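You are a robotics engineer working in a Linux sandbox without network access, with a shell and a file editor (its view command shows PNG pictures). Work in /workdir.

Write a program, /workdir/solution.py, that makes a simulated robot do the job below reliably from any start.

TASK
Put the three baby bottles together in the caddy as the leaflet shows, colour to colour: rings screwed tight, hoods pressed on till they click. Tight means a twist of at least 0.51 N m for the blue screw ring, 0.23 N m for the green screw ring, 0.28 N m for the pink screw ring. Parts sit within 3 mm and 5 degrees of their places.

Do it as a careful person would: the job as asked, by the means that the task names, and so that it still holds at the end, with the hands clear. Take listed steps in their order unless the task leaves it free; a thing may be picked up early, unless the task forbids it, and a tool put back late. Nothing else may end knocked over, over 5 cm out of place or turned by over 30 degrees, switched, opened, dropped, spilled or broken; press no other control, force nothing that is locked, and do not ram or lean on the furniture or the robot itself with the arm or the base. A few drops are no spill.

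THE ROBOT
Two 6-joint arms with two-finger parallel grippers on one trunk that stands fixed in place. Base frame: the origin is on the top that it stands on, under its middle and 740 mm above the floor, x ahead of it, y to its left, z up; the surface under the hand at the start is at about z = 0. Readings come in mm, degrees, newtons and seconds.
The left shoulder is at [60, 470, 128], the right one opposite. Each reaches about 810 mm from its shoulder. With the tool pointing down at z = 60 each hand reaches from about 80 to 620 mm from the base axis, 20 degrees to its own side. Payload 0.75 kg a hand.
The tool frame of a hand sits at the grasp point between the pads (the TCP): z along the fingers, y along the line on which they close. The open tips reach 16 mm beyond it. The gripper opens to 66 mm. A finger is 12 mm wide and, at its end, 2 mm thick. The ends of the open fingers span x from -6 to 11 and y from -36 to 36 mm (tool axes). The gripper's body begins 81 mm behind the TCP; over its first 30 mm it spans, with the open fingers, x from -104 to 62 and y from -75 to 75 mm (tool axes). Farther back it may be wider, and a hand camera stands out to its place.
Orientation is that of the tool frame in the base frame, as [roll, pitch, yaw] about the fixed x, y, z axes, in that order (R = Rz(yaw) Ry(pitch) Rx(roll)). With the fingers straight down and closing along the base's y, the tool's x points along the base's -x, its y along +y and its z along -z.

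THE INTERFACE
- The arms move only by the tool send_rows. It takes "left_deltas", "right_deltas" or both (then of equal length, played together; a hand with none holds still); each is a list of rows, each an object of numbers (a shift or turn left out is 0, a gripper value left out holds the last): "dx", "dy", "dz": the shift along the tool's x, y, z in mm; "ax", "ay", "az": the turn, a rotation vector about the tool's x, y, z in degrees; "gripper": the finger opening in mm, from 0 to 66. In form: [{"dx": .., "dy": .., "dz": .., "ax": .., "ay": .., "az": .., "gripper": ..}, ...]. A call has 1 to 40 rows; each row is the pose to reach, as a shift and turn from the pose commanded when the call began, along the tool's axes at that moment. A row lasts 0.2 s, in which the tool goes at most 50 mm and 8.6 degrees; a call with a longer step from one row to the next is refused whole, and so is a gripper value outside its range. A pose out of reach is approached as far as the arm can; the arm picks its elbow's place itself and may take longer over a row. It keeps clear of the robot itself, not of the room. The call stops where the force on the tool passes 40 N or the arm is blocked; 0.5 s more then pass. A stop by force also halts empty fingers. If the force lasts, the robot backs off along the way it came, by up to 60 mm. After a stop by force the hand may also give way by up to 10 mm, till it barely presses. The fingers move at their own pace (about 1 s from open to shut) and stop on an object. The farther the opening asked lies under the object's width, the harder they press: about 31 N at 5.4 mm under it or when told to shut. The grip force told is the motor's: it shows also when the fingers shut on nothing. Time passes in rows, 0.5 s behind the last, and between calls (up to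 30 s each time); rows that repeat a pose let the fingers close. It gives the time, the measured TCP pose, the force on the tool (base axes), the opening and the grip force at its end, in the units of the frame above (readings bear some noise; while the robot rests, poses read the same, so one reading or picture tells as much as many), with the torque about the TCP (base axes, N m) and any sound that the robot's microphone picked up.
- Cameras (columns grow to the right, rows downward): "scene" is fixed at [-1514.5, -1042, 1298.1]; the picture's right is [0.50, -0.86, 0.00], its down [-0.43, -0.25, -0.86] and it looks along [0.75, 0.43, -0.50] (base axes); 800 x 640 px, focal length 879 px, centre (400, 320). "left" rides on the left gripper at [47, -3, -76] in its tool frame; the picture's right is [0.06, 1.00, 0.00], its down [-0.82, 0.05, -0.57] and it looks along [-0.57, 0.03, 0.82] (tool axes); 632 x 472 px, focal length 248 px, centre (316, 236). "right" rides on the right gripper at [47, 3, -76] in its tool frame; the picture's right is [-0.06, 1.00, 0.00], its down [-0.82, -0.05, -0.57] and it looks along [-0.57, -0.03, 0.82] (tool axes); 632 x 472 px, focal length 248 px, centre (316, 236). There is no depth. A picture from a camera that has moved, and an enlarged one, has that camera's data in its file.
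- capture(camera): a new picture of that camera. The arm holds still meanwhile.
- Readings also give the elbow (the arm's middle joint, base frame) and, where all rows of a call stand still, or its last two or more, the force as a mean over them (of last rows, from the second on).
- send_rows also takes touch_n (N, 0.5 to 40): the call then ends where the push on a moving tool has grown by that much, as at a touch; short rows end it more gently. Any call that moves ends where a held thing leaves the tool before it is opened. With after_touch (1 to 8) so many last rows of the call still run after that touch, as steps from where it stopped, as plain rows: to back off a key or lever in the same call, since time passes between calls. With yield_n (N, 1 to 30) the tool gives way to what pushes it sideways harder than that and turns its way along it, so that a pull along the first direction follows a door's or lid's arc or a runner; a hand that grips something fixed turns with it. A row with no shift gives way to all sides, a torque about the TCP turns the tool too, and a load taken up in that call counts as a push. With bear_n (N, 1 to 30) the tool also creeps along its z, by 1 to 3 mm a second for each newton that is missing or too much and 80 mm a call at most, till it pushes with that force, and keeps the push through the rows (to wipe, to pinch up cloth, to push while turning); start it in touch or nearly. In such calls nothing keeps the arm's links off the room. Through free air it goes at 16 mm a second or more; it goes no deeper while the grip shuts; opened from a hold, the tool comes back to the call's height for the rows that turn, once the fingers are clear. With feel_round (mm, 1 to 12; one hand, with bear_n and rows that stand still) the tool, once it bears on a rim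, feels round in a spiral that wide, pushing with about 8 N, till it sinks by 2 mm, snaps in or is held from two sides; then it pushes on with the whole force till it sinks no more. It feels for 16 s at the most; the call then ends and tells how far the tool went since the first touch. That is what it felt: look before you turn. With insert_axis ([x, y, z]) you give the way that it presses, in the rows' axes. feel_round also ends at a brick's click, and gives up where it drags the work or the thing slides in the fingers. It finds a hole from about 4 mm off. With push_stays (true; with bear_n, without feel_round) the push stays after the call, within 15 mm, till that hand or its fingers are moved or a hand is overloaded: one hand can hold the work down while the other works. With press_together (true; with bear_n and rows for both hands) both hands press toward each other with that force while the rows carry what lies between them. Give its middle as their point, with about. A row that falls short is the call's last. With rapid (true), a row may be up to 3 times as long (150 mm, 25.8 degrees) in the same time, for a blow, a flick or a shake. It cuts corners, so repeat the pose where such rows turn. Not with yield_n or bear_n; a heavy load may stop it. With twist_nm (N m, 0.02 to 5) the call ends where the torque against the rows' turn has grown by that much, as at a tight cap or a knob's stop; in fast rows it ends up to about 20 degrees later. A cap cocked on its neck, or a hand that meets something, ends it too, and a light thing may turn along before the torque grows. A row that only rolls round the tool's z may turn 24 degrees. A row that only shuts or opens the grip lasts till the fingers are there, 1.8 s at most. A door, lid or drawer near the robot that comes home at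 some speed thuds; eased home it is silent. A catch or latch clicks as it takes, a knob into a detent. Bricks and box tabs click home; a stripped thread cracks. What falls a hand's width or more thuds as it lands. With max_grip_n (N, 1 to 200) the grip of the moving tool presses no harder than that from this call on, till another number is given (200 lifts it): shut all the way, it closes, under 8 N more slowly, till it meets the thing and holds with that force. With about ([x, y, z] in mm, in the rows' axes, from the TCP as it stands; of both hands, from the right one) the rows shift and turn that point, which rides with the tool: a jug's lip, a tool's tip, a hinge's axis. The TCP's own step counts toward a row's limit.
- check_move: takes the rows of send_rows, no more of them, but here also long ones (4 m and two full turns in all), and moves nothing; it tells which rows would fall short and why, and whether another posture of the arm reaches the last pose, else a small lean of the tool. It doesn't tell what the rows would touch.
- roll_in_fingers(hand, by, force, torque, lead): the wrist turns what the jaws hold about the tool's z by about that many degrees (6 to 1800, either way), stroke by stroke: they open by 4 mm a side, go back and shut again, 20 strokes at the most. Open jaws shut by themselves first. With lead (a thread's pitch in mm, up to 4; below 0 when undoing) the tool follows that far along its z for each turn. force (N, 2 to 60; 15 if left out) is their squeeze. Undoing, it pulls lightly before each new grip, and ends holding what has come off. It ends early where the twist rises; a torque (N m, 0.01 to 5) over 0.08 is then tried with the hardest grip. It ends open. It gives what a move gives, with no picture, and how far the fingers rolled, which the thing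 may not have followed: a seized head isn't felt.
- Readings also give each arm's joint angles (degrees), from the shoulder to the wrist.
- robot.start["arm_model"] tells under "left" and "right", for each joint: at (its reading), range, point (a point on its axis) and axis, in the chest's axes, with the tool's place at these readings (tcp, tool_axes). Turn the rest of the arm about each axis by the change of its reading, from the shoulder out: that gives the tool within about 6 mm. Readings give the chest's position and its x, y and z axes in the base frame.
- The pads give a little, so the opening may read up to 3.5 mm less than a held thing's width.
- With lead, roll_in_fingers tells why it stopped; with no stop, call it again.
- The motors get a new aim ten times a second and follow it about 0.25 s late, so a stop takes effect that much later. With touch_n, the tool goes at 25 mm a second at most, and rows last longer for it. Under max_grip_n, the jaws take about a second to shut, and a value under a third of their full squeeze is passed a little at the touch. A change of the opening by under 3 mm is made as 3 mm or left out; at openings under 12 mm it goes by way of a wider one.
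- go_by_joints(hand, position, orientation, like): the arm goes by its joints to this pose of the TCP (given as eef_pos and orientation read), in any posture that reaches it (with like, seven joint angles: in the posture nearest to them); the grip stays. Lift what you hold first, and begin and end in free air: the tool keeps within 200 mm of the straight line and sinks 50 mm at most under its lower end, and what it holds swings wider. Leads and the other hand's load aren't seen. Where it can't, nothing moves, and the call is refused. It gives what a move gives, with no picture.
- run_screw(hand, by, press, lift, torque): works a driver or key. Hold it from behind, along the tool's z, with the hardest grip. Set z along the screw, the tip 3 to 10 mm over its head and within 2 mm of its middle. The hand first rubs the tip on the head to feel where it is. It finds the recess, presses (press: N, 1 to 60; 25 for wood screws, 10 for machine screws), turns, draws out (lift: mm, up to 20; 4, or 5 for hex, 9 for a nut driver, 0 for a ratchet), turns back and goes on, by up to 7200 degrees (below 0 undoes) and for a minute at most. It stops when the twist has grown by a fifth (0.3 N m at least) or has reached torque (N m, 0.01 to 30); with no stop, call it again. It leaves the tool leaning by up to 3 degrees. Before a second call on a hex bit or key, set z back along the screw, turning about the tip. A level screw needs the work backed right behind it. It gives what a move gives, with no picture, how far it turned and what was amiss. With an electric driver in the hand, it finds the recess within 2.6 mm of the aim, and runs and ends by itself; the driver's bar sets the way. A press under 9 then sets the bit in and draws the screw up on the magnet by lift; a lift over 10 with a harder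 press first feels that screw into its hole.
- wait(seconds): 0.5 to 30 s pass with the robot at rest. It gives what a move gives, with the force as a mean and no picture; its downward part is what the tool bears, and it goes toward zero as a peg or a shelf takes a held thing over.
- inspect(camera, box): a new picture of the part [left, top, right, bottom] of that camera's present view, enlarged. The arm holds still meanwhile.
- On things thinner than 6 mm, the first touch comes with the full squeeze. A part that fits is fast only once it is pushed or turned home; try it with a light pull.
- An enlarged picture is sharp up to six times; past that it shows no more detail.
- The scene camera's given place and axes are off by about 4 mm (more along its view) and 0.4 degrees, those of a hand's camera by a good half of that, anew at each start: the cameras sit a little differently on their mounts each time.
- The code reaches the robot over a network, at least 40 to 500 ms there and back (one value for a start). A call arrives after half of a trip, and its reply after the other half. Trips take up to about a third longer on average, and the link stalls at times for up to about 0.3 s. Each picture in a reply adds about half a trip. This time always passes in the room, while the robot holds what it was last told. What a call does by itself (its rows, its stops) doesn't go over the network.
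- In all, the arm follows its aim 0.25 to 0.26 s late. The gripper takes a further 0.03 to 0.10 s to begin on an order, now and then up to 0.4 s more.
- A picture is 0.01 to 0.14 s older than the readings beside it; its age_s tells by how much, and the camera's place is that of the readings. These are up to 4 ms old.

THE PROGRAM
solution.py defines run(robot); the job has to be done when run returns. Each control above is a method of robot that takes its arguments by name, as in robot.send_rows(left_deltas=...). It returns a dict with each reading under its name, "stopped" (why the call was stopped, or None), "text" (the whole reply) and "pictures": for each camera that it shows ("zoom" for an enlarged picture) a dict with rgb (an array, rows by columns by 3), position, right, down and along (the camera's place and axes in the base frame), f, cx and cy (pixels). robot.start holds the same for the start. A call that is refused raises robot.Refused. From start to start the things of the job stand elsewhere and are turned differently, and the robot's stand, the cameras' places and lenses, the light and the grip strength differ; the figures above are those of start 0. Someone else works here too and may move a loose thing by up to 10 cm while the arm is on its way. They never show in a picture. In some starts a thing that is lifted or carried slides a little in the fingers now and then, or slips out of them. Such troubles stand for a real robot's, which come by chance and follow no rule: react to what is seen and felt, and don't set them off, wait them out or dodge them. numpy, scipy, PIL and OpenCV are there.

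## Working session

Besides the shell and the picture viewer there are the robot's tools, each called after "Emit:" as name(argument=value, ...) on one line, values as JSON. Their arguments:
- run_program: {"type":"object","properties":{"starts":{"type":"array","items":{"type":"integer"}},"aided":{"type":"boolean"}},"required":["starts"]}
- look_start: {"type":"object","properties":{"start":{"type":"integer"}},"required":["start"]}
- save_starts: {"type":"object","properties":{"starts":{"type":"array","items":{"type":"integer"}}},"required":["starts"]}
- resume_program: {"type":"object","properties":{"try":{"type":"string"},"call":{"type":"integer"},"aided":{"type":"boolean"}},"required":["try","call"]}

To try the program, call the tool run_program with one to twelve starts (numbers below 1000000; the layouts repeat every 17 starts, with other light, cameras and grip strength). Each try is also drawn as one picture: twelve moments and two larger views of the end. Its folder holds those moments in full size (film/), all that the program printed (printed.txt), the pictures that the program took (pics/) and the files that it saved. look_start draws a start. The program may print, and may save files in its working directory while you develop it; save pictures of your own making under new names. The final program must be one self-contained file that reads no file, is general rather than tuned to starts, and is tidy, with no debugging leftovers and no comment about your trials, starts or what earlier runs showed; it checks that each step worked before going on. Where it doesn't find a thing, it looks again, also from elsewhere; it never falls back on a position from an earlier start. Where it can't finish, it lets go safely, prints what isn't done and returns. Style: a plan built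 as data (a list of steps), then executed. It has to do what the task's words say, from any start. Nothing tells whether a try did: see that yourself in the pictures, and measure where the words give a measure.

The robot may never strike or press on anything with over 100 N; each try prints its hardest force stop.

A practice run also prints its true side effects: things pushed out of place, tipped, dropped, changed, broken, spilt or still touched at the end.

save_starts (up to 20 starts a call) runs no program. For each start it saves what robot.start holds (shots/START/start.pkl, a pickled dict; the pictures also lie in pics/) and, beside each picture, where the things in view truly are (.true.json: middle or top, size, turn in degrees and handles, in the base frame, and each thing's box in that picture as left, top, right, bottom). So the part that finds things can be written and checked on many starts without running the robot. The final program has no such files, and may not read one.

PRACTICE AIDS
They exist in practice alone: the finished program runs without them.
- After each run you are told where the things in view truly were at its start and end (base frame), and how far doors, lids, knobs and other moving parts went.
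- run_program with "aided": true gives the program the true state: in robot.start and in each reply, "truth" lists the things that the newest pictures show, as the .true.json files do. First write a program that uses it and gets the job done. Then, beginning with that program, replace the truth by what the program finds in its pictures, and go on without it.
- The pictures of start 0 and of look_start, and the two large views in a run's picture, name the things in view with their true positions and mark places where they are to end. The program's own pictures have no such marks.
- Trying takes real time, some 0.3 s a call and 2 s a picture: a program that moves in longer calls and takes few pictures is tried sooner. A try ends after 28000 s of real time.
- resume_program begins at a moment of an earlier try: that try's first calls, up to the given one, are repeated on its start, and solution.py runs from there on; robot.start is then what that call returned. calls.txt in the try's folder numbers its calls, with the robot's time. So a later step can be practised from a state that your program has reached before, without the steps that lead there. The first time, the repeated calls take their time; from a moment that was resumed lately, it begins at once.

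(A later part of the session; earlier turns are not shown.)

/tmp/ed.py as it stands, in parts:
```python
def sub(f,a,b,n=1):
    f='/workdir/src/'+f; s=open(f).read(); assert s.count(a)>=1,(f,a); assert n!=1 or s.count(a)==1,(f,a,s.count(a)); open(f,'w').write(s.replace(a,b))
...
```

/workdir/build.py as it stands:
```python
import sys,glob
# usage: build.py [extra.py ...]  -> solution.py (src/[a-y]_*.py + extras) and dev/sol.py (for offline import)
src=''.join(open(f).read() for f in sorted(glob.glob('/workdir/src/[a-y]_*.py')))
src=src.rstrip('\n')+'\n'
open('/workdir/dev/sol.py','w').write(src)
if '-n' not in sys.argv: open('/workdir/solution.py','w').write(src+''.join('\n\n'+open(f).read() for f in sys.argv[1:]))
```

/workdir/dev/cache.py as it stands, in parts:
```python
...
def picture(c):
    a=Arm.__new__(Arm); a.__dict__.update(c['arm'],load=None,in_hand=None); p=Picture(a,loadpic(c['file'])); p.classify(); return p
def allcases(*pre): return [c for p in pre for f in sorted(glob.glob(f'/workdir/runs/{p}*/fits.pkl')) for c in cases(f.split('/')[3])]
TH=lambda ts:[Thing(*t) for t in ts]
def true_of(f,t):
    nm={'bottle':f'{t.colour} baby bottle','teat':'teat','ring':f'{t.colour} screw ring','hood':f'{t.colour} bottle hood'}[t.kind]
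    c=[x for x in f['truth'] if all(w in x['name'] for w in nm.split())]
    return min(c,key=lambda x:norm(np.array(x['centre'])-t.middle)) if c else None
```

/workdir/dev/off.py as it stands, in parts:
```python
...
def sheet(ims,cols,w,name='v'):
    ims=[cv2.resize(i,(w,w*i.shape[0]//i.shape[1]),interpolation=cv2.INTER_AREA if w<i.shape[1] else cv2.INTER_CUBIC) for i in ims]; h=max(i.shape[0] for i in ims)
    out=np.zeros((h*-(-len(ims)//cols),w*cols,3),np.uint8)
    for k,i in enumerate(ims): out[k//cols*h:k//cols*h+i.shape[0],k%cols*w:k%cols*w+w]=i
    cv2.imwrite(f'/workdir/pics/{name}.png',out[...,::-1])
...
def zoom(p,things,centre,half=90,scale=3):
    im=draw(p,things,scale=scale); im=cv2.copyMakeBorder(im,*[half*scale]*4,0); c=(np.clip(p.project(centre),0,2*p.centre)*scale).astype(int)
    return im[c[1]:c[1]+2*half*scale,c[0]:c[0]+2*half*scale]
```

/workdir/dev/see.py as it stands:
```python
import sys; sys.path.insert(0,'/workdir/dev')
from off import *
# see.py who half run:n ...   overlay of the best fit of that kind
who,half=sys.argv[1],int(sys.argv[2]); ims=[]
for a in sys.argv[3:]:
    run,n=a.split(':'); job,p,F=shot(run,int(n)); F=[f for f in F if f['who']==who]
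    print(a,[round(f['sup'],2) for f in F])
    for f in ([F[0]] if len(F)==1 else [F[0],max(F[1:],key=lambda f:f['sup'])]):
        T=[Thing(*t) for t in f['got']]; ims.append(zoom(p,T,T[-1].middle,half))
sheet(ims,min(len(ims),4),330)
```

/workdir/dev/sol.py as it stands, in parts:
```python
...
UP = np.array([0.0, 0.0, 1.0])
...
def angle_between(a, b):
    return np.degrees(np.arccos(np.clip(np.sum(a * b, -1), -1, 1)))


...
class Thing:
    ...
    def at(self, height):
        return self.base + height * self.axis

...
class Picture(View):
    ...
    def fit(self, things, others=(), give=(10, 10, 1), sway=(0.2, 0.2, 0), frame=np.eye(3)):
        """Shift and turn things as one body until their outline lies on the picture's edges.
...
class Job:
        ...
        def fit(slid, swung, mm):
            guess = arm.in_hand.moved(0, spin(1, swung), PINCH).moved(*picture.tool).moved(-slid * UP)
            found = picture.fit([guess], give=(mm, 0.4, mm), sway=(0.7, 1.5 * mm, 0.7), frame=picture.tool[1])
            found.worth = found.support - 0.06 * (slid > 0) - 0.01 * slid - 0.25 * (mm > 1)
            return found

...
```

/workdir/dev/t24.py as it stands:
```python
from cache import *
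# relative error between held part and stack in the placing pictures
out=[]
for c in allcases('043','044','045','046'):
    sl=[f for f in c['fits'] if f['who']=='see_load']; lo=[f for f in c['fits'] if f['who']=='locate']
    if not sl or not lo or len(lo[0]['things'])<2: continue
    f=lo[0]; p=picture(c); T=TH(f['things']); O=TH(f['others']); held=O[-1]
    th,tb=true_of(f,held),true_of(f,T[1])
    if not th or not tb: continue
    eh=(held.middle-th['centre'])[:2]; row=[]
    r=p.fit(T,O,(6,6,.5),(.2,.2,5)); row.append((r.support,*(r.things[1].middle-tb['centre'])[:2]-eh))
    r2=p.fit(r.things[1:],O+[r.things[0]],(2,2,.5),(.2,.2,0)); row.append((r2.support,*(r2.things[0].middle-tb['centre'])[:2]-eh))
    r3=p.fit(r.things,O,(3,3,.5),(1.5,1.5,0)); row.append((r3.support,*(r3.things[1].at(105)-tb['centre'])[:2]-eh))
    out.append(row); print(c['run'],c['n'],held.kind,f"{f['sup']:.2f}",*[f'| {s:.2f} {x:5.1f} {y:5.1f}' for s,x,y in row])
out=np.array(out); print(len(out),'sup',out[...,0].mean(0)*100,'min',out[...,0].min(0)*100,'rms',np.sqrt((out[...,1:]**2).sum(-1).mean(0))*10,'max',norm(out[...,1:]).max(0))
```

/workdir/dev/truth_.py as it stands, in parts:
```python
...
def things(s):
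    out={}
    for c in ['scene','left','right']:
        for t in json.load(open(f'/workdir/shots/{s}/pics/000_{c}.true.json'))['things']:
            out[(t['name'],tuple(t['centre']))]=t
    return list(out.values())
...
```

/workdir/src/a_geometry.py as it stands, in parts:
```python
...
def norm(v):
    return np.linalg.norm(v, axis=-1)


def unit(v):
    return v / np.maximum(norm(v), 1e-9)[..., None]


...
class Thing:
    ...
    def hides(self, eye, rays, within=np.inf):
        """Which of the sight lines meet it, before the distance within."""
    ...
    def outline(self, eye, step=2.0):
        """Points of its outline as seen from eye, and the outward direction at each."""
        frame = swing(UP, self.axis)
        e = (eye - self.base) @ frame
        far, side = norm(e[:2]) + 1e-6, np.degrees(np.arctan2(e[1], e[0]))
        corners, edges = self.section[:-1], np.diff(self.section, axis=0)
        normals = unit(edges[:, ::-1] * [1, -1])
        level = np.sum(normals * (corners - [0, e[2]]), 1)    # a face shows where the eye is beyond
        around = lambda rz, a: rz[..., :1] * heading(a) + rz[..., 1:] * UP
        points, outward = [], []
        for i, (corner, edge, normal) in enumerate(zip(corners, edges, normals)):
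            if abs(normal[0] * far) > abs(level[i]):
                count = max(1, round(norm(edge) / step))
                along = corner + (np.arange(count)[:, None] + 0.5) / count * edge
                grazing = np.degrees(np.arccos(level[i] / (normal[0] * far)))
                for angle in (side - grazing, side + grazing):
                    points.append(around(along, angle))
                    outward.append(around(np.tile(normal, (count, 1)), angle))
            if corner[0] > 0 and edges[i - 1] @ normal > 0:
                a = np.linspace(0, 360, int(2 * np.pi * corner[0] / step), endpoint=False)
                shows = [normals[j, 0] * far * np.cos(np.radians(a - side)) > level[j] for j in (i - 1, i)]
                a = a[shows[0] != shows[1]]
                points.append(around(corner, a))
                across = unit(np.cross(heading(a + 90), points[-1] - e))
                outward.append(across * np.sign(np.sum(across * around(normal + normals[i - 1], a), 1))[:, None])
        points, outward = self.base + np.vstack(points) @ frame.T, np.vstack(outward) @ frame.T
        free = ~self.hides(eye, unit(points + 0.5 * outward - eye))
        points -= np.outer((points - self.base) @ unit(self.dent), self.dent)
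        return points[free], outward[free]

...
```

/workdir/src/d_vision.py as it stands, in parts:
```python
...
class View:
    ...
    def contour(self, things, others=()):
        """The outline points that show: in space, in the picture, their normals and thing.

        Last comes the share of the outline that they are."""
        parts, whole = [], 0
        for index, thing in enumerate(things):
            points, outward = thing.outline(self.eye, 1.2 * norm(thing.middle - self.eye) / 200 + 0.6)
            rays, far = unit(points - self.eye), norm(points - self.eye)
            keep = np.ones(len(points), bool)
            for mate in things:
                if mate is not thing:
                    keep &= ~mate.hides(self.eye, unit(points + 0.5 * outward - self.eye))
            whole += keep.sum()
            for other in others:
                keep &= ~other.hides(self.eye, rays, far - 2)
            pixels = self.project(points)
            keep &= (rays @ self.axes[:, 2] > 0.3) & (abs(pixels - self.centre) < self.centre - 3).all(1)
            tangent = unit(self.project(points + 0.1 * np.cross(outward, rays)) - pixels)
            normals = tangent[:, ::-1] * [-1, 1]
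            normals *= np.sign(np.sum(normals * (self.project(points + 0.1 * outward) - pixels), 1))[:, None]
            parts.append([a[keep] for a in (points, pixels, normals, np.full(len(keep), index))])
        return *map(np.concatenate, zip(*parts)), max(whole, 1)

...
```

```bash
cd /workdir; cat dev/ed.py; python3 - <<'E'
import sys; sys.path.insert(0,'dev'); from ed import *
sub('src/a_geometry.py','''                count = max(1, round(norm(edge) / step))
                along = corner + (np.arange(count)[:, None] + 0.5) / count * edge
                grazing = np.degrees(np.arccos(level[i] / (normal[0] * far)))
''','''                grazing = np.degrees(np.arccos(level[i] / (normal[0] * far)))
                start, end = around(self.section[i:i + 2], side + grazing)
                count = max(1, round(norm(np.cross(end - start, unit(start - e))) / step))
                along = corner + (np.arange(count)[:, None] + 0.5) / count * edge
''')
sub('src/d_vision.py','keep &= ~mate.hides(self.eye, unit(points + 0.5 * outward - self.eye))','keep &= ~mate.hides(self.eye, unit(points + 2 * outward - self.eye))')
E
python3 build.py -n; cd dev; sed -i 's/^    r2=.*$//' t24.py; python3 t24.py | awk '{print}' | tail -80 | awk '$6<0.7 || $7*$7+$8*$8>5 || NR==79'
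```

```text
def sub(f,a,b,n=1):
    f='/workdir/src/'+f; s=open(f).read(); assert s.count(a)>=1,(f,a); assert n!=1 or s.count(a)==1,(f,a,s.count(a)); open(f,'w').write(s.replace(a,b))
def cut(f,a,b,new):
    f='/workdir/src/'+f; s=open(f).read(); i=s.index(a); j=s.index(b,i) if b else len(s); open(f,'w').write(s[:i]+new+s[j:])
043_start102 180 teat 0.68 | 0.68   0.0  -1.8 | 0.64   0.1  -2.2
043_start102 206 teat 0.65 | 0.65  -1.3  -2.5 | 0.54  -1.8  -0.4
043_start102 229 ring 0.67 | 0.67   2.4   0.5 | 0.69   2.2  -0.1
043_start102 232 ring 0.59 | 0.59   1.0   0.2 | 0.59   1.3  -0.1
043_start102 303 ring 0.59 | 0.59   0.5  -0.4 | 0.55   0.7  -0.7
043_start102 373 ring 0.68 | 0.68  -1.2   1.5 | 0.62  -1.1   1.4
043_start103 153 teat 0.77 | 0.77   1.7  -4.0 | 0.78   1.7  -3.9
043_start103 156 teat 0.77 | 0.77   1.7  -4.0 | 0.73   1.7  -3.4
043_start103 589 hood 0.55 | 0.55  -0.3  -1.1 | 0.59  -0.7  -1.3
043_start108 182 teat 0.58 | 0.58   0.8   0.3 | 0.60   0.1  -0.0
043_start113 164 teat 0.86 | 0.86  -0.8   2.7 | 0.82  -0.8   2.9
043_start113 186 teat 0.76 | 0.76   1.0   2.4 | 0.76   1.2   2.1
043_start113 249 teat 0.69 | 0.69   0.8   0.2 | 0.63   0.9   1.3
043_start113 394 ring 0.67 | 0.67   0.4   1.2 | 0.62   0.0   1.3
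043_start113 467 ring 0.69 | 0.69   0.5  -0.7 | 0.64   0.3   0.3
046_start119 154 teat 0.62 | 0.62  -1.0   0.1 | 0.67  -0.8  -0.0
046_start119 178 teat 0.60 | 0.60  -0.5  -0.0 | 0.69   0.2   0.3
046_start119 205 teat 0.57 | 0.57   2.1   2.7 | 0.67   2.4   3.4
046_start119 441 ring 0.33 | 0.33  -0.1   0.1 | 0.35  -0.0  -0.0
046_start119 469 ring 0.69 | 0.69  -1.1   0.6 | 0.73  -0.5  -0.0
046_start122 185 teat 0.62 | 0.62   1.6   0.3 | 0.61   0.9   0.7
046_start122 240 ring 0.59 | 0.59   0.8  -0.2 | 0.59   1.4   0.7
046_start122 321 ring 0.64 | 0.64   1.3   0.0 | 0.63   1.3   0.6
046_start122 483 hood 0.60 | 0.60   1.3  -1.2 | 0.63   1.0  -1.5
046_start122 525 hood 0.66 | 0.66   0.7  -0.1 | 0.68   0.7  -0.4
046_start122 565 hood 0.58 | 0.58  -0.5  -0.0 | 0.64  -1.0  -0.2
046_start125 209 teat 0.60 | 0.60   0.3   0.2 | 0.60   0.3  -0.1
046_start125 234 ring 0.47 | 0.47   0.6  -0.2 | 0.52   1.0   0.2
046_start127 184 teat 0.74 | 0.74   1.2   2.5 | 0.75   1.4   2.5
046_start127 209 teat 0.67 | 0.67   1.7   1.7 | 0.63   1.4   1.9
046_start127 385 ring 0.58 | 0.58  -1.4   4.6 | 0.58  -1.3   4.3
046_start127 458 ring 0.65 | 0.65   0.0  -0.5 | 0.64  -0.2   0.6
046_start127 688 hood 0.64 | 0.64  -0.9   0.0 | 0.69  -1.0  -0.1
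046_start131 202 teat 0.66 | 0.66   0.9  -0.5 | 0.69   0.9   0.1
046_start131 241 ring 0.69 | 0.69  -0.5  -0.4 | 0.64  -0.4   0.2
046_start131 349 ring 0.67 | 0.67  -0.2  -0.5 | 0.66  -0.3  -0.3
046_start131 419 ring 0.50 | 0.50   0.6  -0.2 | 0.46   0.6   0.7
046_start131 496 hood 0.65 | 0.65  -1.4  -0.3 | 0.64  -1.0  -0.2
046_start132 151 teat 0.78 | 0.78   2.2   1.1 | 0.79   2.2   1.6
046_start132 176 teat 0.62 | 0.62   1.0   0.3 | 0.63   1.2   0.4
046_start132 226 ring 0.48 | 0.48   0.5  -0.2 | 0.45   0.4   0.6
046_start132 390 ring 0.62 | 0.62  -0.2  -0.7 | 0.62  -0.5  -1.2
046_start132 506 hood 0.59 | 0.59  -1.0  -0.5 | 0.63  -0.9  -0.7
046_start132 553 hood 0.60 | 0.60  -0.8   0.2 | 0.65  -0.5   0.1
78 sup [70.7 70.7] min [33.4 35. ] rms [16.  16.2] max [4.8 4.5]Traceback (most recent call last):
  File "<stdin>", line 2, in <module>
  File "/workdir/dev/ed.py", line 2, in sub
    f='/workdir/src/'+f; s=open(f).read(); assert s.count(a)>=1,(f,a); assert n!=1 or s.count(a)==1,(f,a,s.count(a)); open(f,'w').write(s.replace(a,b))
                           ~~~~^^^
FileNotFoundError: [Errno 2] No such file or directory: '/workdir/src/src/a_geometry.py'
```

```bash
cd /workdir; python3 - <<'E'
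import sys; sys.path.insert(0,'dev'); from ed import *
sub('a_geometry.py','''                count = max(1, round(norm(edge) / step))
                along = corner + (np.arange(count)[:, None] + 0.5) / count * edge
                grazing = np.degrees(np.arccos(level[i] / (normal[0] * far)))
''','''                grazing = np.degrees(np.arccos(level[i] / (normal[0] * far)))
                start, end = around(self.section[i:i + 2], side + grazing)
                count = max(1, round(norm(np.cross(end - start, unit(start - e))) / step))
                along = corner + (np.arange(count)[:, None] + 0.5) / count * edge
''')
sub('d_vision.py','keep &= ~mate.hides(self.eye, unit(points + 0.5 * outward - self.eye))','keep &= ~mate.hides(self.eye, unit(points + 2 * outward - self.eye))')
E
python3 build.py -n; cd dev; python3 t24.py | awk '$6<0.65 || $7*$7+$8*$8>5 || NR==79'
```

```text
043_start102 229 ring 0.67 | 0.75   2.4   0.3 | 0.82   1.6  -0.5
043_start103 153 teat 0.77 | 0.96   1.6  -4.0 | 0.95   1.7  -3.9
043_start103 156 teat 0.77 | 0.96   1.7  -4.1 | 0.97   1.8  -3.4
043_start113 164 teat 0.86 | 0.85  -0.8   2.5 | 0.85  -0.6   2.7
043_start113 186 teat 0.76 | 0.80   0.9   2.4 | 0.79   1.2   2.0
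046_start119 205 teat 0.57 | 0.73   2.1   2.8 | 0.84   2.5   3.4
046_start119 441 ring 0.33 | 0.63  -0.1  -0.1 | 0.76   0.1  -0.8
046_start125 234 ring 0.47 | 0.51   0.4  -0.3 | 0.54   0.6  -0.0
046_start127 184 teat 0.74 | 0.82   1.2   2.6 | 0.83   1.5   2.6
046_start127 209 teat 0.67 | 0.84   1.8   2.2 | 0.86   1.9   2.1
046_start132 151 teat 0.78 | 0.97   2.3   1.1 | 0.95   2.2   1.6
78 sup [81.3 82.6] min [51.1 53.9] rms [14.9 15.5] max [4.4 4.2]
```

```bash
cd /workdir/dev; python3 dbg.py locate 80 046_start125:234; cp ../pics/v.png ../pics/v0.png; cat > t25.py <<'E'
from cache import *
from dbg import fitdbg,dbgim
want={('043_start113',164),('043_start113',186),('046_start119',205),('046_start127',184),('046_start127',209),('046_start132',151)}
ims=[]
for c in allcases('043','046'):
    sl=[f for f in c['fits'] if f['who']=='see_load']; lo=[f for f in c['fits'] if f['who']=='locate']
    if not sl or not lo or len(lo[0]['things'])!=2: continue
    f=lo[0]; p=picture(c); T=TH(f['things']); O=TH(f['others']); held=O[-1]; g=TH(sl[0]['things'])[0]
    th,tb=true_of(f,held),true_of(f,T[1]); r=p.fit(T,O,(6,6,.5),(.2,.2,5))
    R=p.tool[1]; rel=(r.things[1].middle-tb['centre'])*[1,1,0]-(held.middle-th['centre'])
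    print(c['run'],c['n'],'held err',held.middle-th['centre'],'guess err',g.middle-th['centre'],'stack err',r.things[1].middle-tb['centre'],'rel tool',rel@R,'tilt',th['tilt'],'lean',round(angle_between(R[:,2],-UP)),[round(x['sup'],2) for x in sl[:5]])
    if (c['run'],c['n']) in want: ims.append(zoom(p,[held,*r.things],(held.middle+r.things[1].at(100))/2,85,3))
sheet(ims,3,460)
E
python3 t25.py
```

```text
046_start125:234 0.5114042007404825 0.92 0.5879621034119942 [(np.int64(0), np.int64(38), np.float64(0.71)), (np.int64(1), np.int64(56), np.float64(0.69)), (np.int64(2), np.int64(44), np.float64(0.11))]
043_start102 156 held err [-5.7 -0.8 -0.7] guess err [-5.8 -0.3 -1.8] stack err [-6.2  0.1 -0. ] rel tool [ 0.7 -0.7 -0.8] tilt 1 lean 10 [np.float64(0.79), np.float64(0.77), np.float64(0.73), np.float64(0.57), np.float64(0.74)]
043_start102 180 held err [-6.   2.1  1.1] guess err [-6.1  2.5  1.4] stack err [-6.1  0.4  0.1] rel tool [-1.4  0.2  1.4] tilt 0 lean 10 [np.float64(0.77), np.float64(0.77), np.float64(0.69), np.float64(0.62), np.float64(0.7)]
043_start102 206 held err [-5.1  3.9  3.4] guess err [-7.7 -0.2  6.6] stack err [-6.2  2.5 -0.2] rel tool [-0.5 -0.2  3.8] tilt 1 lean 20 [np.float64(0.48), np.float64(0.71), np.float64(0.55), np.float64(0.63), np.float64(0.63)]
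043_start103 153 held err [ 1.3  2.3 -1.2] guess err [ 2.1  0.5 -1.9] stack err [ 3.  -1.8  0. ] rel tool [ 4.   0.6 -2. ] tilt 0 lean 10 [np.float64(0.56), np.float64(0.49), np.float64(0.79), np.float64(0.57), np.float64(0.69)]
043_start103 156 held err [ 1.4  2.  -7.5] guess err [ 1.1  1.7 -1.5] stack err [ 3.1 -2.1  0.1] rel tool [ 4.5  0.4 -7.4] tilt 11 lean 1 [np.float64(0.74), np.float64(0.75), np.float64(0.88), np.float64(0.65), np.float64(0.7)]
043_start103 191 held err [ 4.6 -3.7 -1.6] guess err [ 5.1 -4.2 -1.2] stack err [ 4.7 -3.6  0. ] rel tool [ 0.6  0.2 -1.5] tilt 1 lean 20 [np.float64(0.86)]
043_start103 219 held err [ 3.6 -3.1 -1.4] guess err [ 3.1 -3.1 -1.7] stack err [ 3.2 -2.9 -0.3] rel tool [-0.6 -0.3 -1.3] tilt 1 lean 41 [np.float64(0.67), np.float64(0.7), np.float64(0.63), np.float64(0.6), np.float64(0.51)]
043_start103 243 held err [ 3.2 -3.6 -2. ] guess err [ 2.8 -2.9 -3.5] stack err [ 3.6 -2.2 -0.2] rel tool [ 0.3  1.1 -2.3] tilt 0 lean 20 [np.float64(0.72), np.float64(0.71), np.float64(0.59), np.float64(0.73), np.float64(0.69)]
043_start108 159 held err [-1.  -0.3 -1.7] guess err [-0.1  0.4 -3.3] stack err [ 0.   0.1 -0.1] rel tool [ 0.4  0.  -2. ] tilt 0 lean 20 [np.float64(0.78), np.float64(0.87), np.float64(0.76), np.float64(0.88), np.float64(0.77)]
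043_start108 182 held err [-0.6  0.6 -0.9] guess err [ 0.3  1.  -1.5] stack err [ 0.1  1.  -0. ] rel tool [ 0.7  0.  -1. ] tilt 0 lean 10 [np.float64(0.87)]
043_start113 164 held err [ 1.6 -1.  -0.6] guess err [ 1.  -0.5 -0.3] stack err [ 0.8  1.4 -0.2] rel tool [ 1.9  0.1 -1.8] tilt 0 lean 30 [np.float64(0.78), np.float64(0.83), np.float64(0.7), np.float64(0.8), np.float64(0.65)]
043_start113 186 held err [ 0.3 -0.8 -1. ] guess err [ 0.4  0.5 -1.6] stack err [ 1.2  1.7 -0. ] rel tool [ 2.1  0.  -1.9] tilt 0 lean 20 [np.float64(0.79), np.float64(0.83), np.float64(0.77), np.float64(0.69), np.float64(0.72)]
043_start113 224 held err [ 2.1  0.6 -1. ] guess err [ 1.2 -0.1 -3.3] stack err [ 2.5  1.4 -0.1] rel tool [-0.9  0.5 -0.9] tilt 2 lean 10 [np.float64(0.84), np.float64(0.72), np.float64(0.76), np.float64(0.94), np.float64(0.5)]
043_start113 249 held err [ 0.8  0.8 -1.7] guess err [ 0.1  1.7 -2.6] stack err [ 1.5  1.5 -0.1] rel tool [-0.1  1.  -1.7] tilt 0 lean 10 [np.float64(0.79), np.float64(0.81), np.float64(0.68), np.float64(0.74), np.float64(0.5)]
046_start119 154 held err [-5.   2.1 -0.4] guess err [-5.5  1.9 -0.9] stack err [-5.9  2.1  0. ] rel tool [ 0.9 -0.1  0.1] tilt 0 lean 30 [np.float64(0.79), np.float64(0.67), np.float64(0.58), np.float64(0.71), np.float64(0.75)]
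046_start119 178 held err [-4.1  1.5  0.3] guess err [-4.2  2.1 -4.3] stack err [-4.5  1.7 -0.1] rel tool [ 0.1 -0.5  0.2] tilt 0 lean 10 [np.float64(0.54), np.float64(0.55), np.float64(0.49), np.float64(0.43), np.float64(0.47)]
046_start119 205 held err [-6.   0.  -1.9] guess err [-5.7  0.7 -2.4] stack err [-3.9  2.8 -0.3] rel tool [ 2.4 -1.4 -2.9] tilt 0 lean 20 [np.float64(0.86), np.float64(0.64), np.float64(0.7), np.float64(0.47), np.float64(0.46)]
046_start119 278 held err [-2.   1.9 -2.5] guess err [-2.1  2.2 -0.6] stack err [-3.9  1.4  0.1] rel tool [-3.2  0.1 -0.1] tilt 13 lean 50 [np.float64(0.53), np.float64(0.63), np.float64(0.57), np.float64(0.63), np.float64(0.5)]
046_start122 159 held err [ 0.8  1.1 -2.4] guess err [ 1.3  1.8 -3. ] stack err [ 2.5  1.9 -0.2] rel tool [ 1.4  0.5 -2.6] tilt 1 lean 10 [np.float64(0.93), np.float64(0.9), np.float64(0.63), np.float64(0.44), np.float64(0.37)]
046_start122 185 held err [ 0.3  1.7 -2.4] guess err [ 0.9  2.6 -2.9] stack err [ 2.   2.1 -0.1] rel tool [ 1.   0.8 -2.6] tilt 0 lean 10 [np.float64(0.86), np.float64(0.52), np.float64(0.53), np.float64(0.55), np.float64(0.32)]
046_start122 211 held err [ 0.9  2.1 -0.9] guess err [ 0.7  1.4 -0.9] stack err [ 0.8  2.4 -0.1] rel tool [ 0.5  0.2 -0.8] tilt 1 lean 40 [np.float64(0.74), np.float64(0.61), np.float64(0.65), np.float64(0.44), np.float64(0.67)]
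046_start125 160 held err [-3.4  0.1 -1.1] guess err [-3.4  0.6 -2.4] stack err [-2.1  1.   0.2] rel tool [ 1.1 -0.4 -1.5] tilt 0 lean 20 [np.float64(0.74), np.float64(0.73), np.float64(0.62), np.float64(0.39), np.float64(0.47)]
046_start125 184 held err [-1.8  0.1 -0.6] guess err [-3.6 -0.5 -1.3] stack err [-2.4  0.2 -0.1] rel tool [ 0.7  0.2 -0.4] tilt 1 lean 20 [np.float64(0.98), np.float64(0.98), np.float64(0.83), np.float64(0.73), np.float64(0.62)]
046_start125 209 held err [-2.1 -0.  -1.3] guess err [-2.3  0.3 -1.7] stack err [-1.8  0.3  0.1] rel tool [-0.   0.3 -1.3] tilt 0 lean 10 [np.float64(0.93), np.float64(0.91), np.float64(0.76), np.float64(0.41), np.float64(0.38)]
046_start127 153 held err [ 0.3  0.1 -0.7] guess err [ 0.3  0.2 -1.4] stack err [ 0.2 -0.3 -0.1] rel tool [-0.1  0.4 -0.7] tilt 0 lean 30 [np.float64(0.73), np.float64(0.77), np.float64(0.46), np.float64(0.45), np.float64(0.45)]
046_start127 184 held err [-1.3 -6.3 -1.7] guess err [-1.6 -5.6 -2.1] stack err [-0.1 -3.7 -0.2] rel tool [ 2.1 -0.2 -2.6] tilt 1 lean 20 [np.float64(0.88), np.float64(0.9), np.float64(0.47), np.float64(0.39), np.float64(0.44)]
046_start127 209 held err [-0.9 -6.  -2.9] guess err [-0.7 -4.9 -3.7] stack err [ 0.9 -3.8 -0. ] rel tool [ 2.2  0.5 -3.4] tilt 0 lean 10 [np.float64(1.0), np.float64(0.99), np.float64(0.55), np.float64(0.35), np.float64(0.4)]
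046_start131 153 held err [-2.  -1.5 -0.9] guess err [-1.2 -3.1  0.2] stack err [-2.9 -1.  -0. ] rel tool [ 0.5 -0.5 -1.1] tilt 0 lean 20 [np.float64(0.91), np.float64(0.95), np.float64(0.78), np.float64(0.66), np.float64(0.53)]
046_start131 177 held err [-2.4 -1.5 -0.6] guess err [-2.4 -1.7 -1. ] stack err [-2.9 -2.1 -0.1] rel tool [ 0.9 -0.2 -0.3] tilt 0 lean 20 [np.float64(0.92), np.float64(0.94), np.float64(0.69), np.float64(0.81), np.float64(0.81)]
046_start131 202 held err [-2.1 -1.  -1.7] guess err [-1.4 -0.2 -2.8] stack err [-1.2 -1.5 -0.1] rel tool [ 0.3  0.9 -1.8] tilt 1 lean 10 [np.float64(0.9), np.float64(0.88), np.float64(0.4), np.float64(0.45), np.float64(0.44)]
046_start132 151 held err [-2.7 -0.9 -1. ] guess err [-3.5 -0.9 -1.4] stack err [-0.5  0.1  0. ] rel tool [ 2.  -0.3 -1.8] tilt 0 lean 20 [np.float64(0.81), np.float64(0.7), np.float64(0.71), np.float64(0.7), np.float64(0.59)]
046_start132 176 held err [-0.8  0.7 -0.6] guess err [-1.6  0.4 -0.4] stack err [ 0.3  1.1 -0.1] rel tool [ 1.   0.  -0.8] tilt 0 lean 10 [np.float64(0.82), np.float64(0.78), np.float64(0.62), np.float64(0.64), np.float64(0.63)]
046_start132 202 held err [ 0.2  0.2 -0.3] guess err [-0.3  0.3  0.8] stack err [ 0.3  0.7 -0. ] rel tool [ 0.3 -0.3 -0.4] tilt 0 lean 10 [np.float64(0.87), np.float64(0.89), np.float64(0.83), np.float64(0.78), np.float64(0.41)]
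```

View /workdir/pics/v.png

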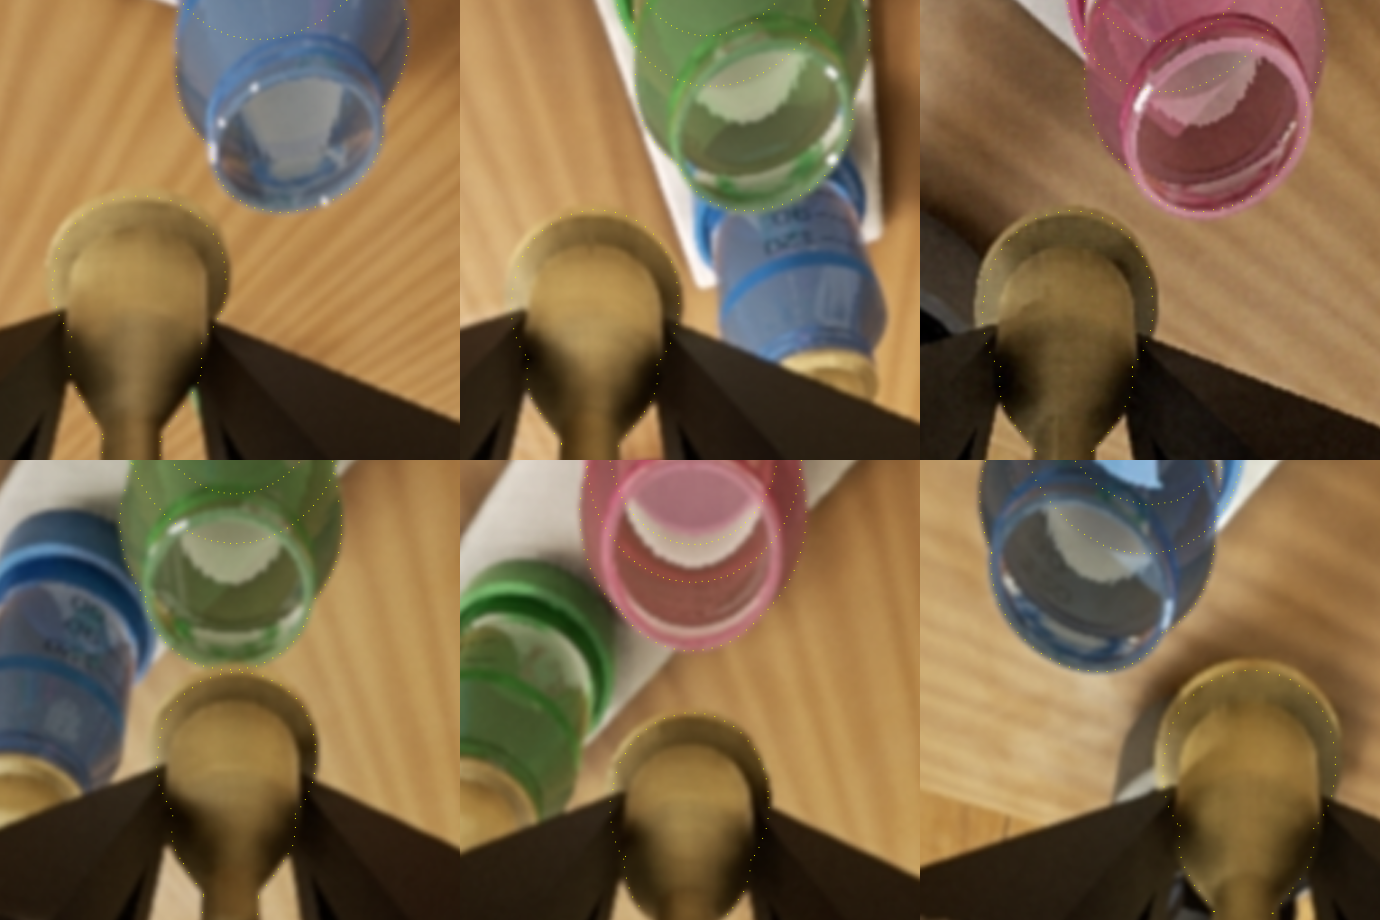

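View /workdir/pics/v0.png

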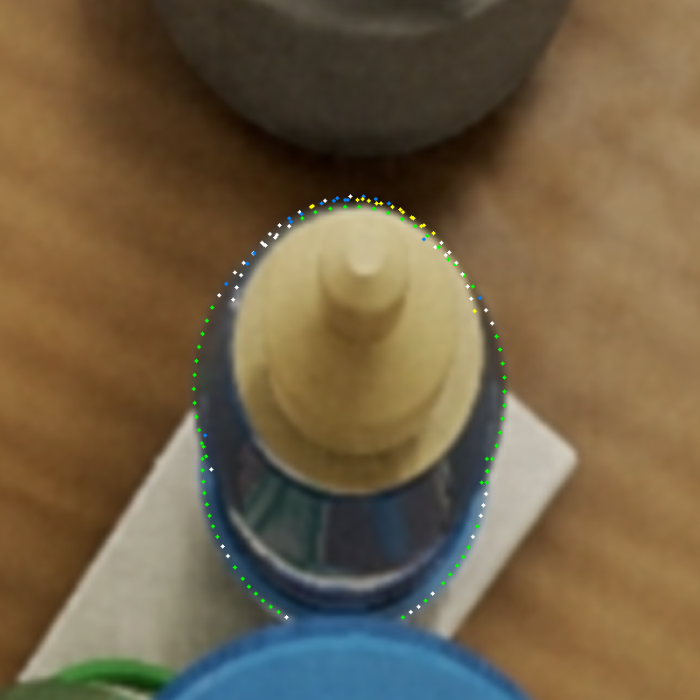

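```bash
cd /workdir/dev; cat > t24.py <<'E'
from cache import *
out=[];kinds=[]
for c in allcases('043','044','045','046'):
    sl=[f for f in c['fits'] if f['who']=='see_load']; lo=[f for f in c['fits'] if f['who']=='locate']
    if not sl or not lo or len(lo[0]['things'])<2 or (c['run'],c['n']) in (('043_start103',156),('043_start103',153)): continue
    f=lo[0]; p=picture(c); T=TH(f['things']); O=TH(f['others']); held=O[-1]
    th,tb=true_of(f,held),true_of(f,T[1])
    if not th or not tb: continue
    eh=(held.middle-th['centre']); row=[]; fw=unit(np.cross(p.tool[1][:,1],UP)); fw*=np.sign(fw@p.axes[:,2]); M=np.array([fw,np.cross(UP,fw),UP])
    for give,sway in(((6,6,.5),(.2,.2,5)),((6,6,3),(.2,.2,5)),((6,6,3),(.6,.6,5))):
        r=p.fit(T,O,give,sway); row.append((r.support,*M@(r.things[1].at(105.7)-52.85*UP-tb['centre']-eh)))
    out.append(row); kinds.append(held.kind)
    if held.kind=='teat': print(c['run'],c['n'],held.kind,*[f'| {s:.2f} {x:5.1f} {y:5.1f} {z:5.1f}' for s,x,y,z in row])
out=np.array(out); kinds=np.array(kinds); np.set_printoptions(precision=2)
for k in ('teat','ring','hood'): o=out[kinds==k]; print(k,len(o),'\nmean',o.mean(0).ravel(),'\nstd ',o.std(0).ravel(),'max',norm(o[...,1:3]).max(0))
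E
python3 t24.py
```

```text
043_start102 156 teat | 0.93  -0.9  -0.5   0.7 | 0.92  -1.2  -0.5   1.7 | 0.91  -1.6  -0.3   2.4
043_start102 180 teat | 0.90   1.8   0.3  -1.0 | 0.92   1.2   0.2   1.2 | 0.88   1.4   0.4   0.7
043_start102 206 teat | 0.79   1.7  -0.4  -3.6 | 0.81   2.0  -0.2  -4.2 | 0.81   1.4  -0.6  -3.7
043_start103 191 teat | 0.96  -0.1   0.2   1.7 | 0.93   0.2  -0.1   3.1 | 0.92   0.2  -0.0   3.0
043_start103 219 teat | 0.86  -0.4  -0.4   1.1 | 0.86   0.8   0.2   0.2 | 0.87   0.0  -0.2   0.6
043_start103 243 teat | 0.88  -1.0   0.8   1.9 | 0.90  -1.0   0.8   1.9 | 0.93  -1.4   0.4   2.5
043_start108 159 teat | 0.92  -0.9  -0.3   1.6 | 0.94  -1.0  -0.4   1.9 | 0.98  -0.9  -0.7   2.0
043_start108 182 teat | 0.92  -0.6   0.0   0.8 | 0.92  -0.8   0.0   1.6 | 0.90  -0.3   0.1   0.9
043_start113 164 teat | 0.85  -2.7   0.3   0.4 | 0.85  -2.5   0.3   0.3 | 0.85  -2.6   0.4   0.3
043_start113 186 teat | 0.80  -2.6   0.2   1.0 | 0.78  -3.0  -0.0   1.9 | 0.79  -2.6   0.2   1.5
043_start113 224 teat | 0.92   0.5   0.3   0.9 | 0.94   0.4   0.3   1.3 | 0.92  -0.2   0.2   2.4
043_start113 249 teat | 0.83  -0.4   1.2   1.6 | 0.84  -0.4   1.2   1.8 | 0.83  -0.8   1.4   2.1
046_start119 154 teat | 0.82  -0.9  -0.0   0.4 | 0.85   0.1  -0.1   2.2 | 0.88  -0.2   0.1   1.7
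046_start119 178 teat | 0.84  -0.1  -0.4  -0.3 | 0.87  -0.4  -0.3   0.6 | 0.85  -0.5  -0.2   0.7
046_start119 205 teat | 0.73  -3.3  -1.5   1.7 | 0.73  -2.8  -1.2   0.5 | 0.83  -3.2  -1.4   0.9
046_start119 278 teat | 0.88   2.0   0.1   2.6 | 0.90   1.4   0.1   3.0 | 0.89   1.4   0.1   3.0
046_start122 159 teat | 0.94  -1.6   0.3   2.2 | 0.95  -1.6   0.3   2.1 | 0.95  -1.1  -0.1   1.3
046_start122 185 teat | 0.95  -1.4   0.5   2.3 | 0.94  -1.6   0.5   3.2 | 0.95  -1.2   0.2   2.5
046_start122 211 teat | 0.88  -0.1  -0.2   0.8 | 0.91   0.1  -0.2   1.8 | 0.92   0.5  -0.2   2.0
046_start125 160 teat | 0.95  -1.3  -0.5   1.2 | 0.97  -2.3  -0.9   3.3 | 0.96  -1.8  -0.8   2.7
046_start125 184 teat | 0.88  -0.7   0.1   0.6 | 0.85  -0.4  -0.2   1.5 | 0.88  -0.5  -0.3   1.5
046_start125 209 teat | 0.88  -0.0   0.3   1.3 | 0.86  -0.5   0.2   3.2 | 0.86  -0.2   0.2   2.7
046_start127 153 teat | 0.67  -0.2   0.3   0.6 | 0.68  -0.5   0.2   0.9 | 0.73  -0.7  -0.1   1.2
046_start127 184 teat | 0.82  -2.9  -0.1   1.6 | 0.82  -2.9  -0.1   1.5 | 0.83  -3.0   0.0   1.7
046_start127 209 teat | 0.84  -2.7   0.5   2.9 | 0.88  -3.0   0.5   3.8 | 0.86  -3.0   0.6   3.7
046_start131 153 teat | 0.87  -1.0  -0.4   0.8 | 0.90  -1.3  -0.5   1.5 | 0.85  -1.7  -0.5   1.9
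046_start131 177 teat | 0.94  -0.7  -0.2   0.5 | 0.94  -0.6  -0.0   1.1 | 0.93  -0.5  -0.0   1.2
046_start131 202 teat | 0.97  -0.7   0.5   1.6 | 0.98  -0.8   0.6   1.9 | 0.98  -0.9   0.4   2.0
046_start132 151 teat | 0.97  -2.6  -0.5   1.1 | 0.96  -3.1  -0.3   2.2 | 0.96  -3.1  -0.5   2.1
046_start132 176 teat | 0.85  -1.2   0.0   0.5 | 0.86  -1.3   0.0   0.7 | 0.86  -1.4   0.0   1.0
046_start132 202 teat | 0.88  -0.3  -0.2   0.3 | 0.88  -0.5  -0.3   1.4 | 0.87  -0.5  -0.2   1.4
teat 31 
mean [ 0.87 -0.81  0.01  0.95  0.88 -0.87  0.01  1.58  0.89 -0.94 -0.05  1.61] 
std  [0.07 1.29 0.48 1.16 0.07 1.32 0.47 1.39 0.06 1.27 0.5  1.25] max [3.61 3.09 3.51]
ring 28 
mean [0.75 0.11 0.23 0.   0.75 0.08 0.24 0.5  0.77 0.08 0.3  0.66] 
std  [0.09 0.84 0.54 0.66 0.09 0.93 0.49 0.83 0.08 0.98 0.6  0.65] max [2.3  2.78 3.2 ]
hood 17 
mean [ 0.79 -0.88  0.28  1.05  0.8  -0.87  0.29  1.09  0.8  -1.01  0.29  1.25] 
std  [0.07 0.7  0.46 0.63 0.07 0.65 0.46 0.77 0.07 0.67 0.49 0.72] max [1.82 1.76 1.94]
```

```bash
cd /workdir/dev; cat > t26.py <<'E'
from cache import *
out=[];kinds=[]; hist=[]
for c in allcases('043','044','045','046'):
    sl=[f for f in c['fits'] if f['who']=='see_load']; lo=[f for f in c['fits'] if f['who']=='locate']
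    if lo and len(lo[0]['things'])==1 and not sl: hist.append((c,lo[0]))
    if not sl or not lo or len(lo[0]['things'])<2 or (c['run'],c['n']) in (('043_start103',156),('043_start103',153),('046_start119',278),('043_start102',206)): continue
    f=lo[0]; p=picture(c); T=TH(f['things']); O=TH(f['others']); held=O[-1]
    th,tb=true_of(f,held),true_of(f,T[1])
    if not th or not tb: continue
    eh=(held.middle-th['centre']); fw=unit(np.cross(p.tool[1][:,1],UP)); fw*=np.sign(fw@p.axes[:,2]); M=np.array([fw,np.cross(UP,fw),UP])
    r=p.fit(T,O,(6,6,.5),(.2,.2,5)); e=M@(r.things[1].at(105.7)-52.85*UP-tb['centre']-eh); row=list(e)
    for c2,f2 in hist[-2:]:
        p2=picture(c2); g=TH(f2['got']); r2=p2.fit(g,TH(f2['others']),(6,6,4),(.2,.2,5))
        d=r2.thing.middle-g[0].middle*[1,1,0]-g[0].height/2*UP; row+=list((M@p.tool[1]@p2.tool[1].T@d)[[0,2]])
    out.append(row); kinds.append(held.kind)
    if held.kind=='teat': print(c['run'],c['n'],np.array(row))
out=np.array(out); kinds=np.array(kinds); np.set_printoptions(precision=2)
for k in ('teat','ring','hood'): o=out[kinds==k]; print(k,len(o),o.mean(0),o.std(0),'corr',np.corrcoef(o.T)[0])
E
python3 t26.py
```

```text
043_start102 156 [-0.9 -0.5  0.7  0.2 -0.4  0.2 -0.5]
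043_start102 180 [ 1.8  0.3 -1.   0.2 -0.4  0.6 -1.2]
043_start103 191 [-0.1  0.2  1.7 61.1 99.1 61.1 98.4]
043_start103 219 [-0.4 -0.4  1.1 -0.6  0.5 -0.7  0.6]
043_start103 243 [-1.   0.8  1.9  0.3 -0.5  0.3 -0.5]
043_start108 159 [-0.9 -0.3  1.6  1.2 -2.   1.3 -2. ]
043_start108 182 [-0.6  0.   0.8  0.5 -1.2  0.6 -1.5]
043_start113 164 [-2.7  0.3  0.4  0.4 -0.5  1.3 -0.9]
043_start113 186 [-2.6  0.2  1.   1.3 -2.2  1.1 -1.8]
043_start113 224 [  0.5   0.3   0.9  19.2 114.6  18.  114.6]
043_start113 249 [-0.4  1.2  1.6  0.2 -0.6  0.2 -0.5]
046_start119 154 [-0.9 -0.   0.4  0.1  0.6  0.1  1. ]
046_start119 178 [-0.1 -0.4 -0.3  0.2 -0.6  0.2 -0.5]
046_start119 205 [-3.3 -1.5  1.7  0.8 -1.3  0.7 -1.1]
046_start122 159 [-1.6  0.3  2.2  0.2 -0.6  0.4 -0.8]
046_start122 185 [-1.4  0.5  2.3  0.3 -0.7  0.4 -1. ]
046_start122 211 [-0.1 -0.2  0.8  0.  -0.1  0.  -0.1]
046_start125 160 [-1.3 -0.5  1.2  1.  -1.6  0.9 -1.4]
046_start125 184 [-0.7  0.1  0.6  0.   0.3 -0.   0.3]
046_start125 209 [-0.   0.3  1.3  0.3 -0.8  0.4 -0.9]
046_start127 153 [-0.2  0.3  0.6  0.7 -0.8 -0.3  0.4]
046_start127 184 [-2.9 -0.1  1.6  0.4 -0.7 -0.2  0.3]
046_start127 209 [-2.7  0.5  2.9 -0.3  0.7 -0.3  0.6]
046_start131 153 [-1.  -0.4  0.8  0.5 -0.9 -0.1  0.1]
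046_start131 177 [-0.7 -0.2  0.5  0.   0.7 -0.   0.8]
046_start131 202 [-0.7  0.5  1.6  0.4 -0.9  0.3 -0.7]
046_start132 151 [-2.6 -0.5  1.1  0.6 -0.9  0.1 -0.3]
046_start132 176 [-1.2  0.   0.5  0.1 -0.2  0.1 -0.2]
046_start132 202 [-0.3 -0.2  0.3 -0.   0.1  0.1 -0.1]
teat 29 [-0.99  0.02  1.05  3.08  6.85  3.    6.93] [ 1.12  0.49  0.79 11.5  27.3  11.46 27.19] corr [ 1.    0.28 -0.52  0.21  0.3   0.21  0.29]
ring 28 [0.11 0.23 0.   0.05 0.6  0.   0.66] [0.84 0.54 0.66 0.5  0.84 0.35 0.71] corr [ 1.   -0.13 -0.32 -0.41  0.23 -0.26  0.36]
hood 17 [-0.88  0.28  1.05  0.54 -0.93  0.37 -0.78] [0.7  0.46 0.63 0.49 0.62 0.24 0.49] corr [ 1.    0.04 -0.39 -0.2   0.22 -0.1   0.09]
```

```bash
cd /workdir; cat dev/lg.py | head -20; python3 dev/lg.py 046_start119 232 240 teat | cut -c1-250; python3 dev/lg.py 046_start119 250 257 teat | cut -c1-250; python3 dev/see.py locate 70 046_start119:234 046_start119:251 046_start119:268
```

```text
import sys; sys.path.insert(0,'/workdir/dev')
from off import *
run=sys.argv[1]; lo,hi=int(sys.argv[2]),int(sys.argv[3]); name=sys.argv[4] if len(sys.argv)>4 else None
st=pickle.load(open(f'/workdir/runs/{run}/states.pkl','rb')); job=restore(run,min(st))
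np.set_printoptions(precision=1)
for l in pickle.load(open(f'/workdir/runs/{run}/log.pkl','rb')):
    if not lo<=l['n']<=hi: continue
    h=[k.split('_')[0] for k in l['args'] if k.endswith('deltas')]
    if l['name']=='send_rows':
        a=job.arms[h[0]=='right']; a.read(l['reply']); rows=l['args'][h[0]+'_deltas']; p,R=a.pose()
        tt=[(t['centre'],t['tilt']) for t in l['reply'].get('truth',[]) if name and all(w in t['name'] for w in name.split())]
        print(l['n'],h[0][0],len(rows),'p',p,'q',a.q,'F',a.force,'gap',a.gap,tt,l['reply']['stopped'] or '',a.heard)
    else: print(l['n'],l['name'],l['reply']['text'][:100] if l['name']=='check_move' else '')
232 l 2 p [174.2 -10.8 186.9] q [ 69.   23.3  66.6  19.   84.2 -77. ] F [  7.1 -17.    3.2] gap 65.5 [([185.0, 150.0, 133.0], 0), ([180.0, 64.0, 133.0], 0), ([167.0, -22.0, 129.0], 37)]  
233 l 3 p [170.8 -15.  170.7] q [ 69.5  23.9  68.8  19.1  81.3 -77.3] F [ 1.9 -1.4  5.6] gap 65.5 [([185.0, 150.0, 133.0], 0), ([180.0, 64.0, 133.0], 0), ([167.0, -22.0, 129.0], 37)]  
234 capture 
235 l 2 p [168.3 -16.  165.4] q [ 69.8  23.9  69.8  19.1  80.1 -77.3] F [  3.5 -10.    0.9] gap 65.5 [([185.0, 150.0, 133.0], 0), ([180.0, 64.0, 133.0], 0), ([167.0, -22.0, 129.0], 37)]  
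236 l 3 p [163.6 -19.1 143.3] q [ 70.4  24.7  72.8  19.4  76.2 -77.8] F [ 1.9 -1.7  5. ] gap 65.5 [([185.0, 150.0, 133.0], 0), ([180.0, 64.0, 133.0], 0), ([167.0, -22.0, 129.0], 37)]  
237 l 2 p [162.6 -20.3 137.1] q [ 70.6  25.2  73.2  19.4  75.5 -78.1] F [ 1.9 -1.9  4.3] gap 65.5 [([185.0, 150.0, 133.0], 0), ([180.0, 64.0, 133.0], 0), ([167.0, -22.0, 129.0], 37)]  
238 l 1 p [160.6 -19.9 133.4] q [ 70.9  25.2  73.9  19.1  74.9 -77.9] F [-1.7  5.3  3.4] gap 25.1 [([185.0, 150.0, 133.0], 0), ([180.0, 64.0, 133.0], 0), ([167.0, -26.0, 130.0], 41)]  
239 l 2 p [160.2 -20.2 133.6] q [ 70.9  25.2  73.8  19.2  75.  -77.8] F [ 3.1 -9.3  4. ] gap 24.6 [([185.0, 150.0, 133.0], 0), ([180.0, 64.0, 133.0], 0), ([167.0, -26.0, 130.0], 41)]  
240 l 1 p [160.2 -20.2 133.4] q [ 71.   25.2  73.9  19.2  74.9 -77.9] F [  3.8 -11.8   2.8] gap 66.0 [([185.0, 150.0, 133.0], 0), ([180.0, 64.0, 133.0], 0), ([165.0, -23.0, 127.0], 43)]  
250 r 3 p [170.6 -25.3 169.8] q [  68.8   23.6   70.3   17.9   89.3 -135.1] F [ 7.5 17.5  3.6] gap 66.0 [([185.0, 150.0, 133.0], 0), ([180.0, 64.0, 133.0], 0), ([166.0, -23.0, 128.0], 45)]  
251 capture 
252 r 2 p [167.6 -25.  162. ] q [  68.8   23.5   72.2   18.7   87.6 -135.8] F [ 7.2 16.5  3.5] gap 66.0 [([185.0, 150.0, 133.0], 0), ([180.0, 64.0, 133.0], 0), ([166.0, -23.0, 128.0], 45)]  
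253 r 3 p [160.5 -23.7 145.3] q [  69.6   23.4   75.5   18.9   83.8 -136.4] F [ 4.9 10.4  4. ] gap 66.0 [([185.0, 150.0, 133.0], 0), ([180.0, 64.0, 133.0], 0), ([166.0, -23.0, 128.0], 45)]  
254 r 2 p [158.6 -23.6 135.2] q [  69.7   23.7   77.1   19.1   82.2 -136.7] F [1.9 2.8 5.3] gap 66.0 [([185.0, 150.0, 133.0], 0), ([180.0, 64.0, 133.0], 0), ([166.0, -23.0, 128.0], 45)]  
255 r 1 p [157.6 -23.6 132.8] q [  69.8   23.9   77.2   19.2   82.  -136.8] F [ 0.9 -2.   5.5] gap 25.3 [([185.0, 150.0, 133.0], 0), ([180.0, 64.0, 133.0], 0), ([164.0, -18.0, 129.0], 46)]  
256 r 2 p [157.6 -23.9 133.1] q [  69.8   23.9   77.1   19.2   82.3 -136.8] F [ 0.1 -3.7 -0.9] gap 24.6 [([185.0, 150.0, 133.0], 0), ([180.0, 64.0, 133.0], 0), ([164.0, -19.0, 129.0], 45)]  
257 r 1 p [157.9 -23.7 133.9] q [  69.8   23.9   77.    19.1   82.3 -136.7] F [ -4.  -10.4  -3.7] gap 65.8 [([185.0, 150.0, 133.0], 0), ([180.0, 64.0, 133.0], 0), ([166.0, -25.0, 128.0], 45)]  
046_start119:234 [np.float64(0.86)]
046_start119:251 [np.float64(0.73)]
046_start119:268 [np.float64(0.76)]
```

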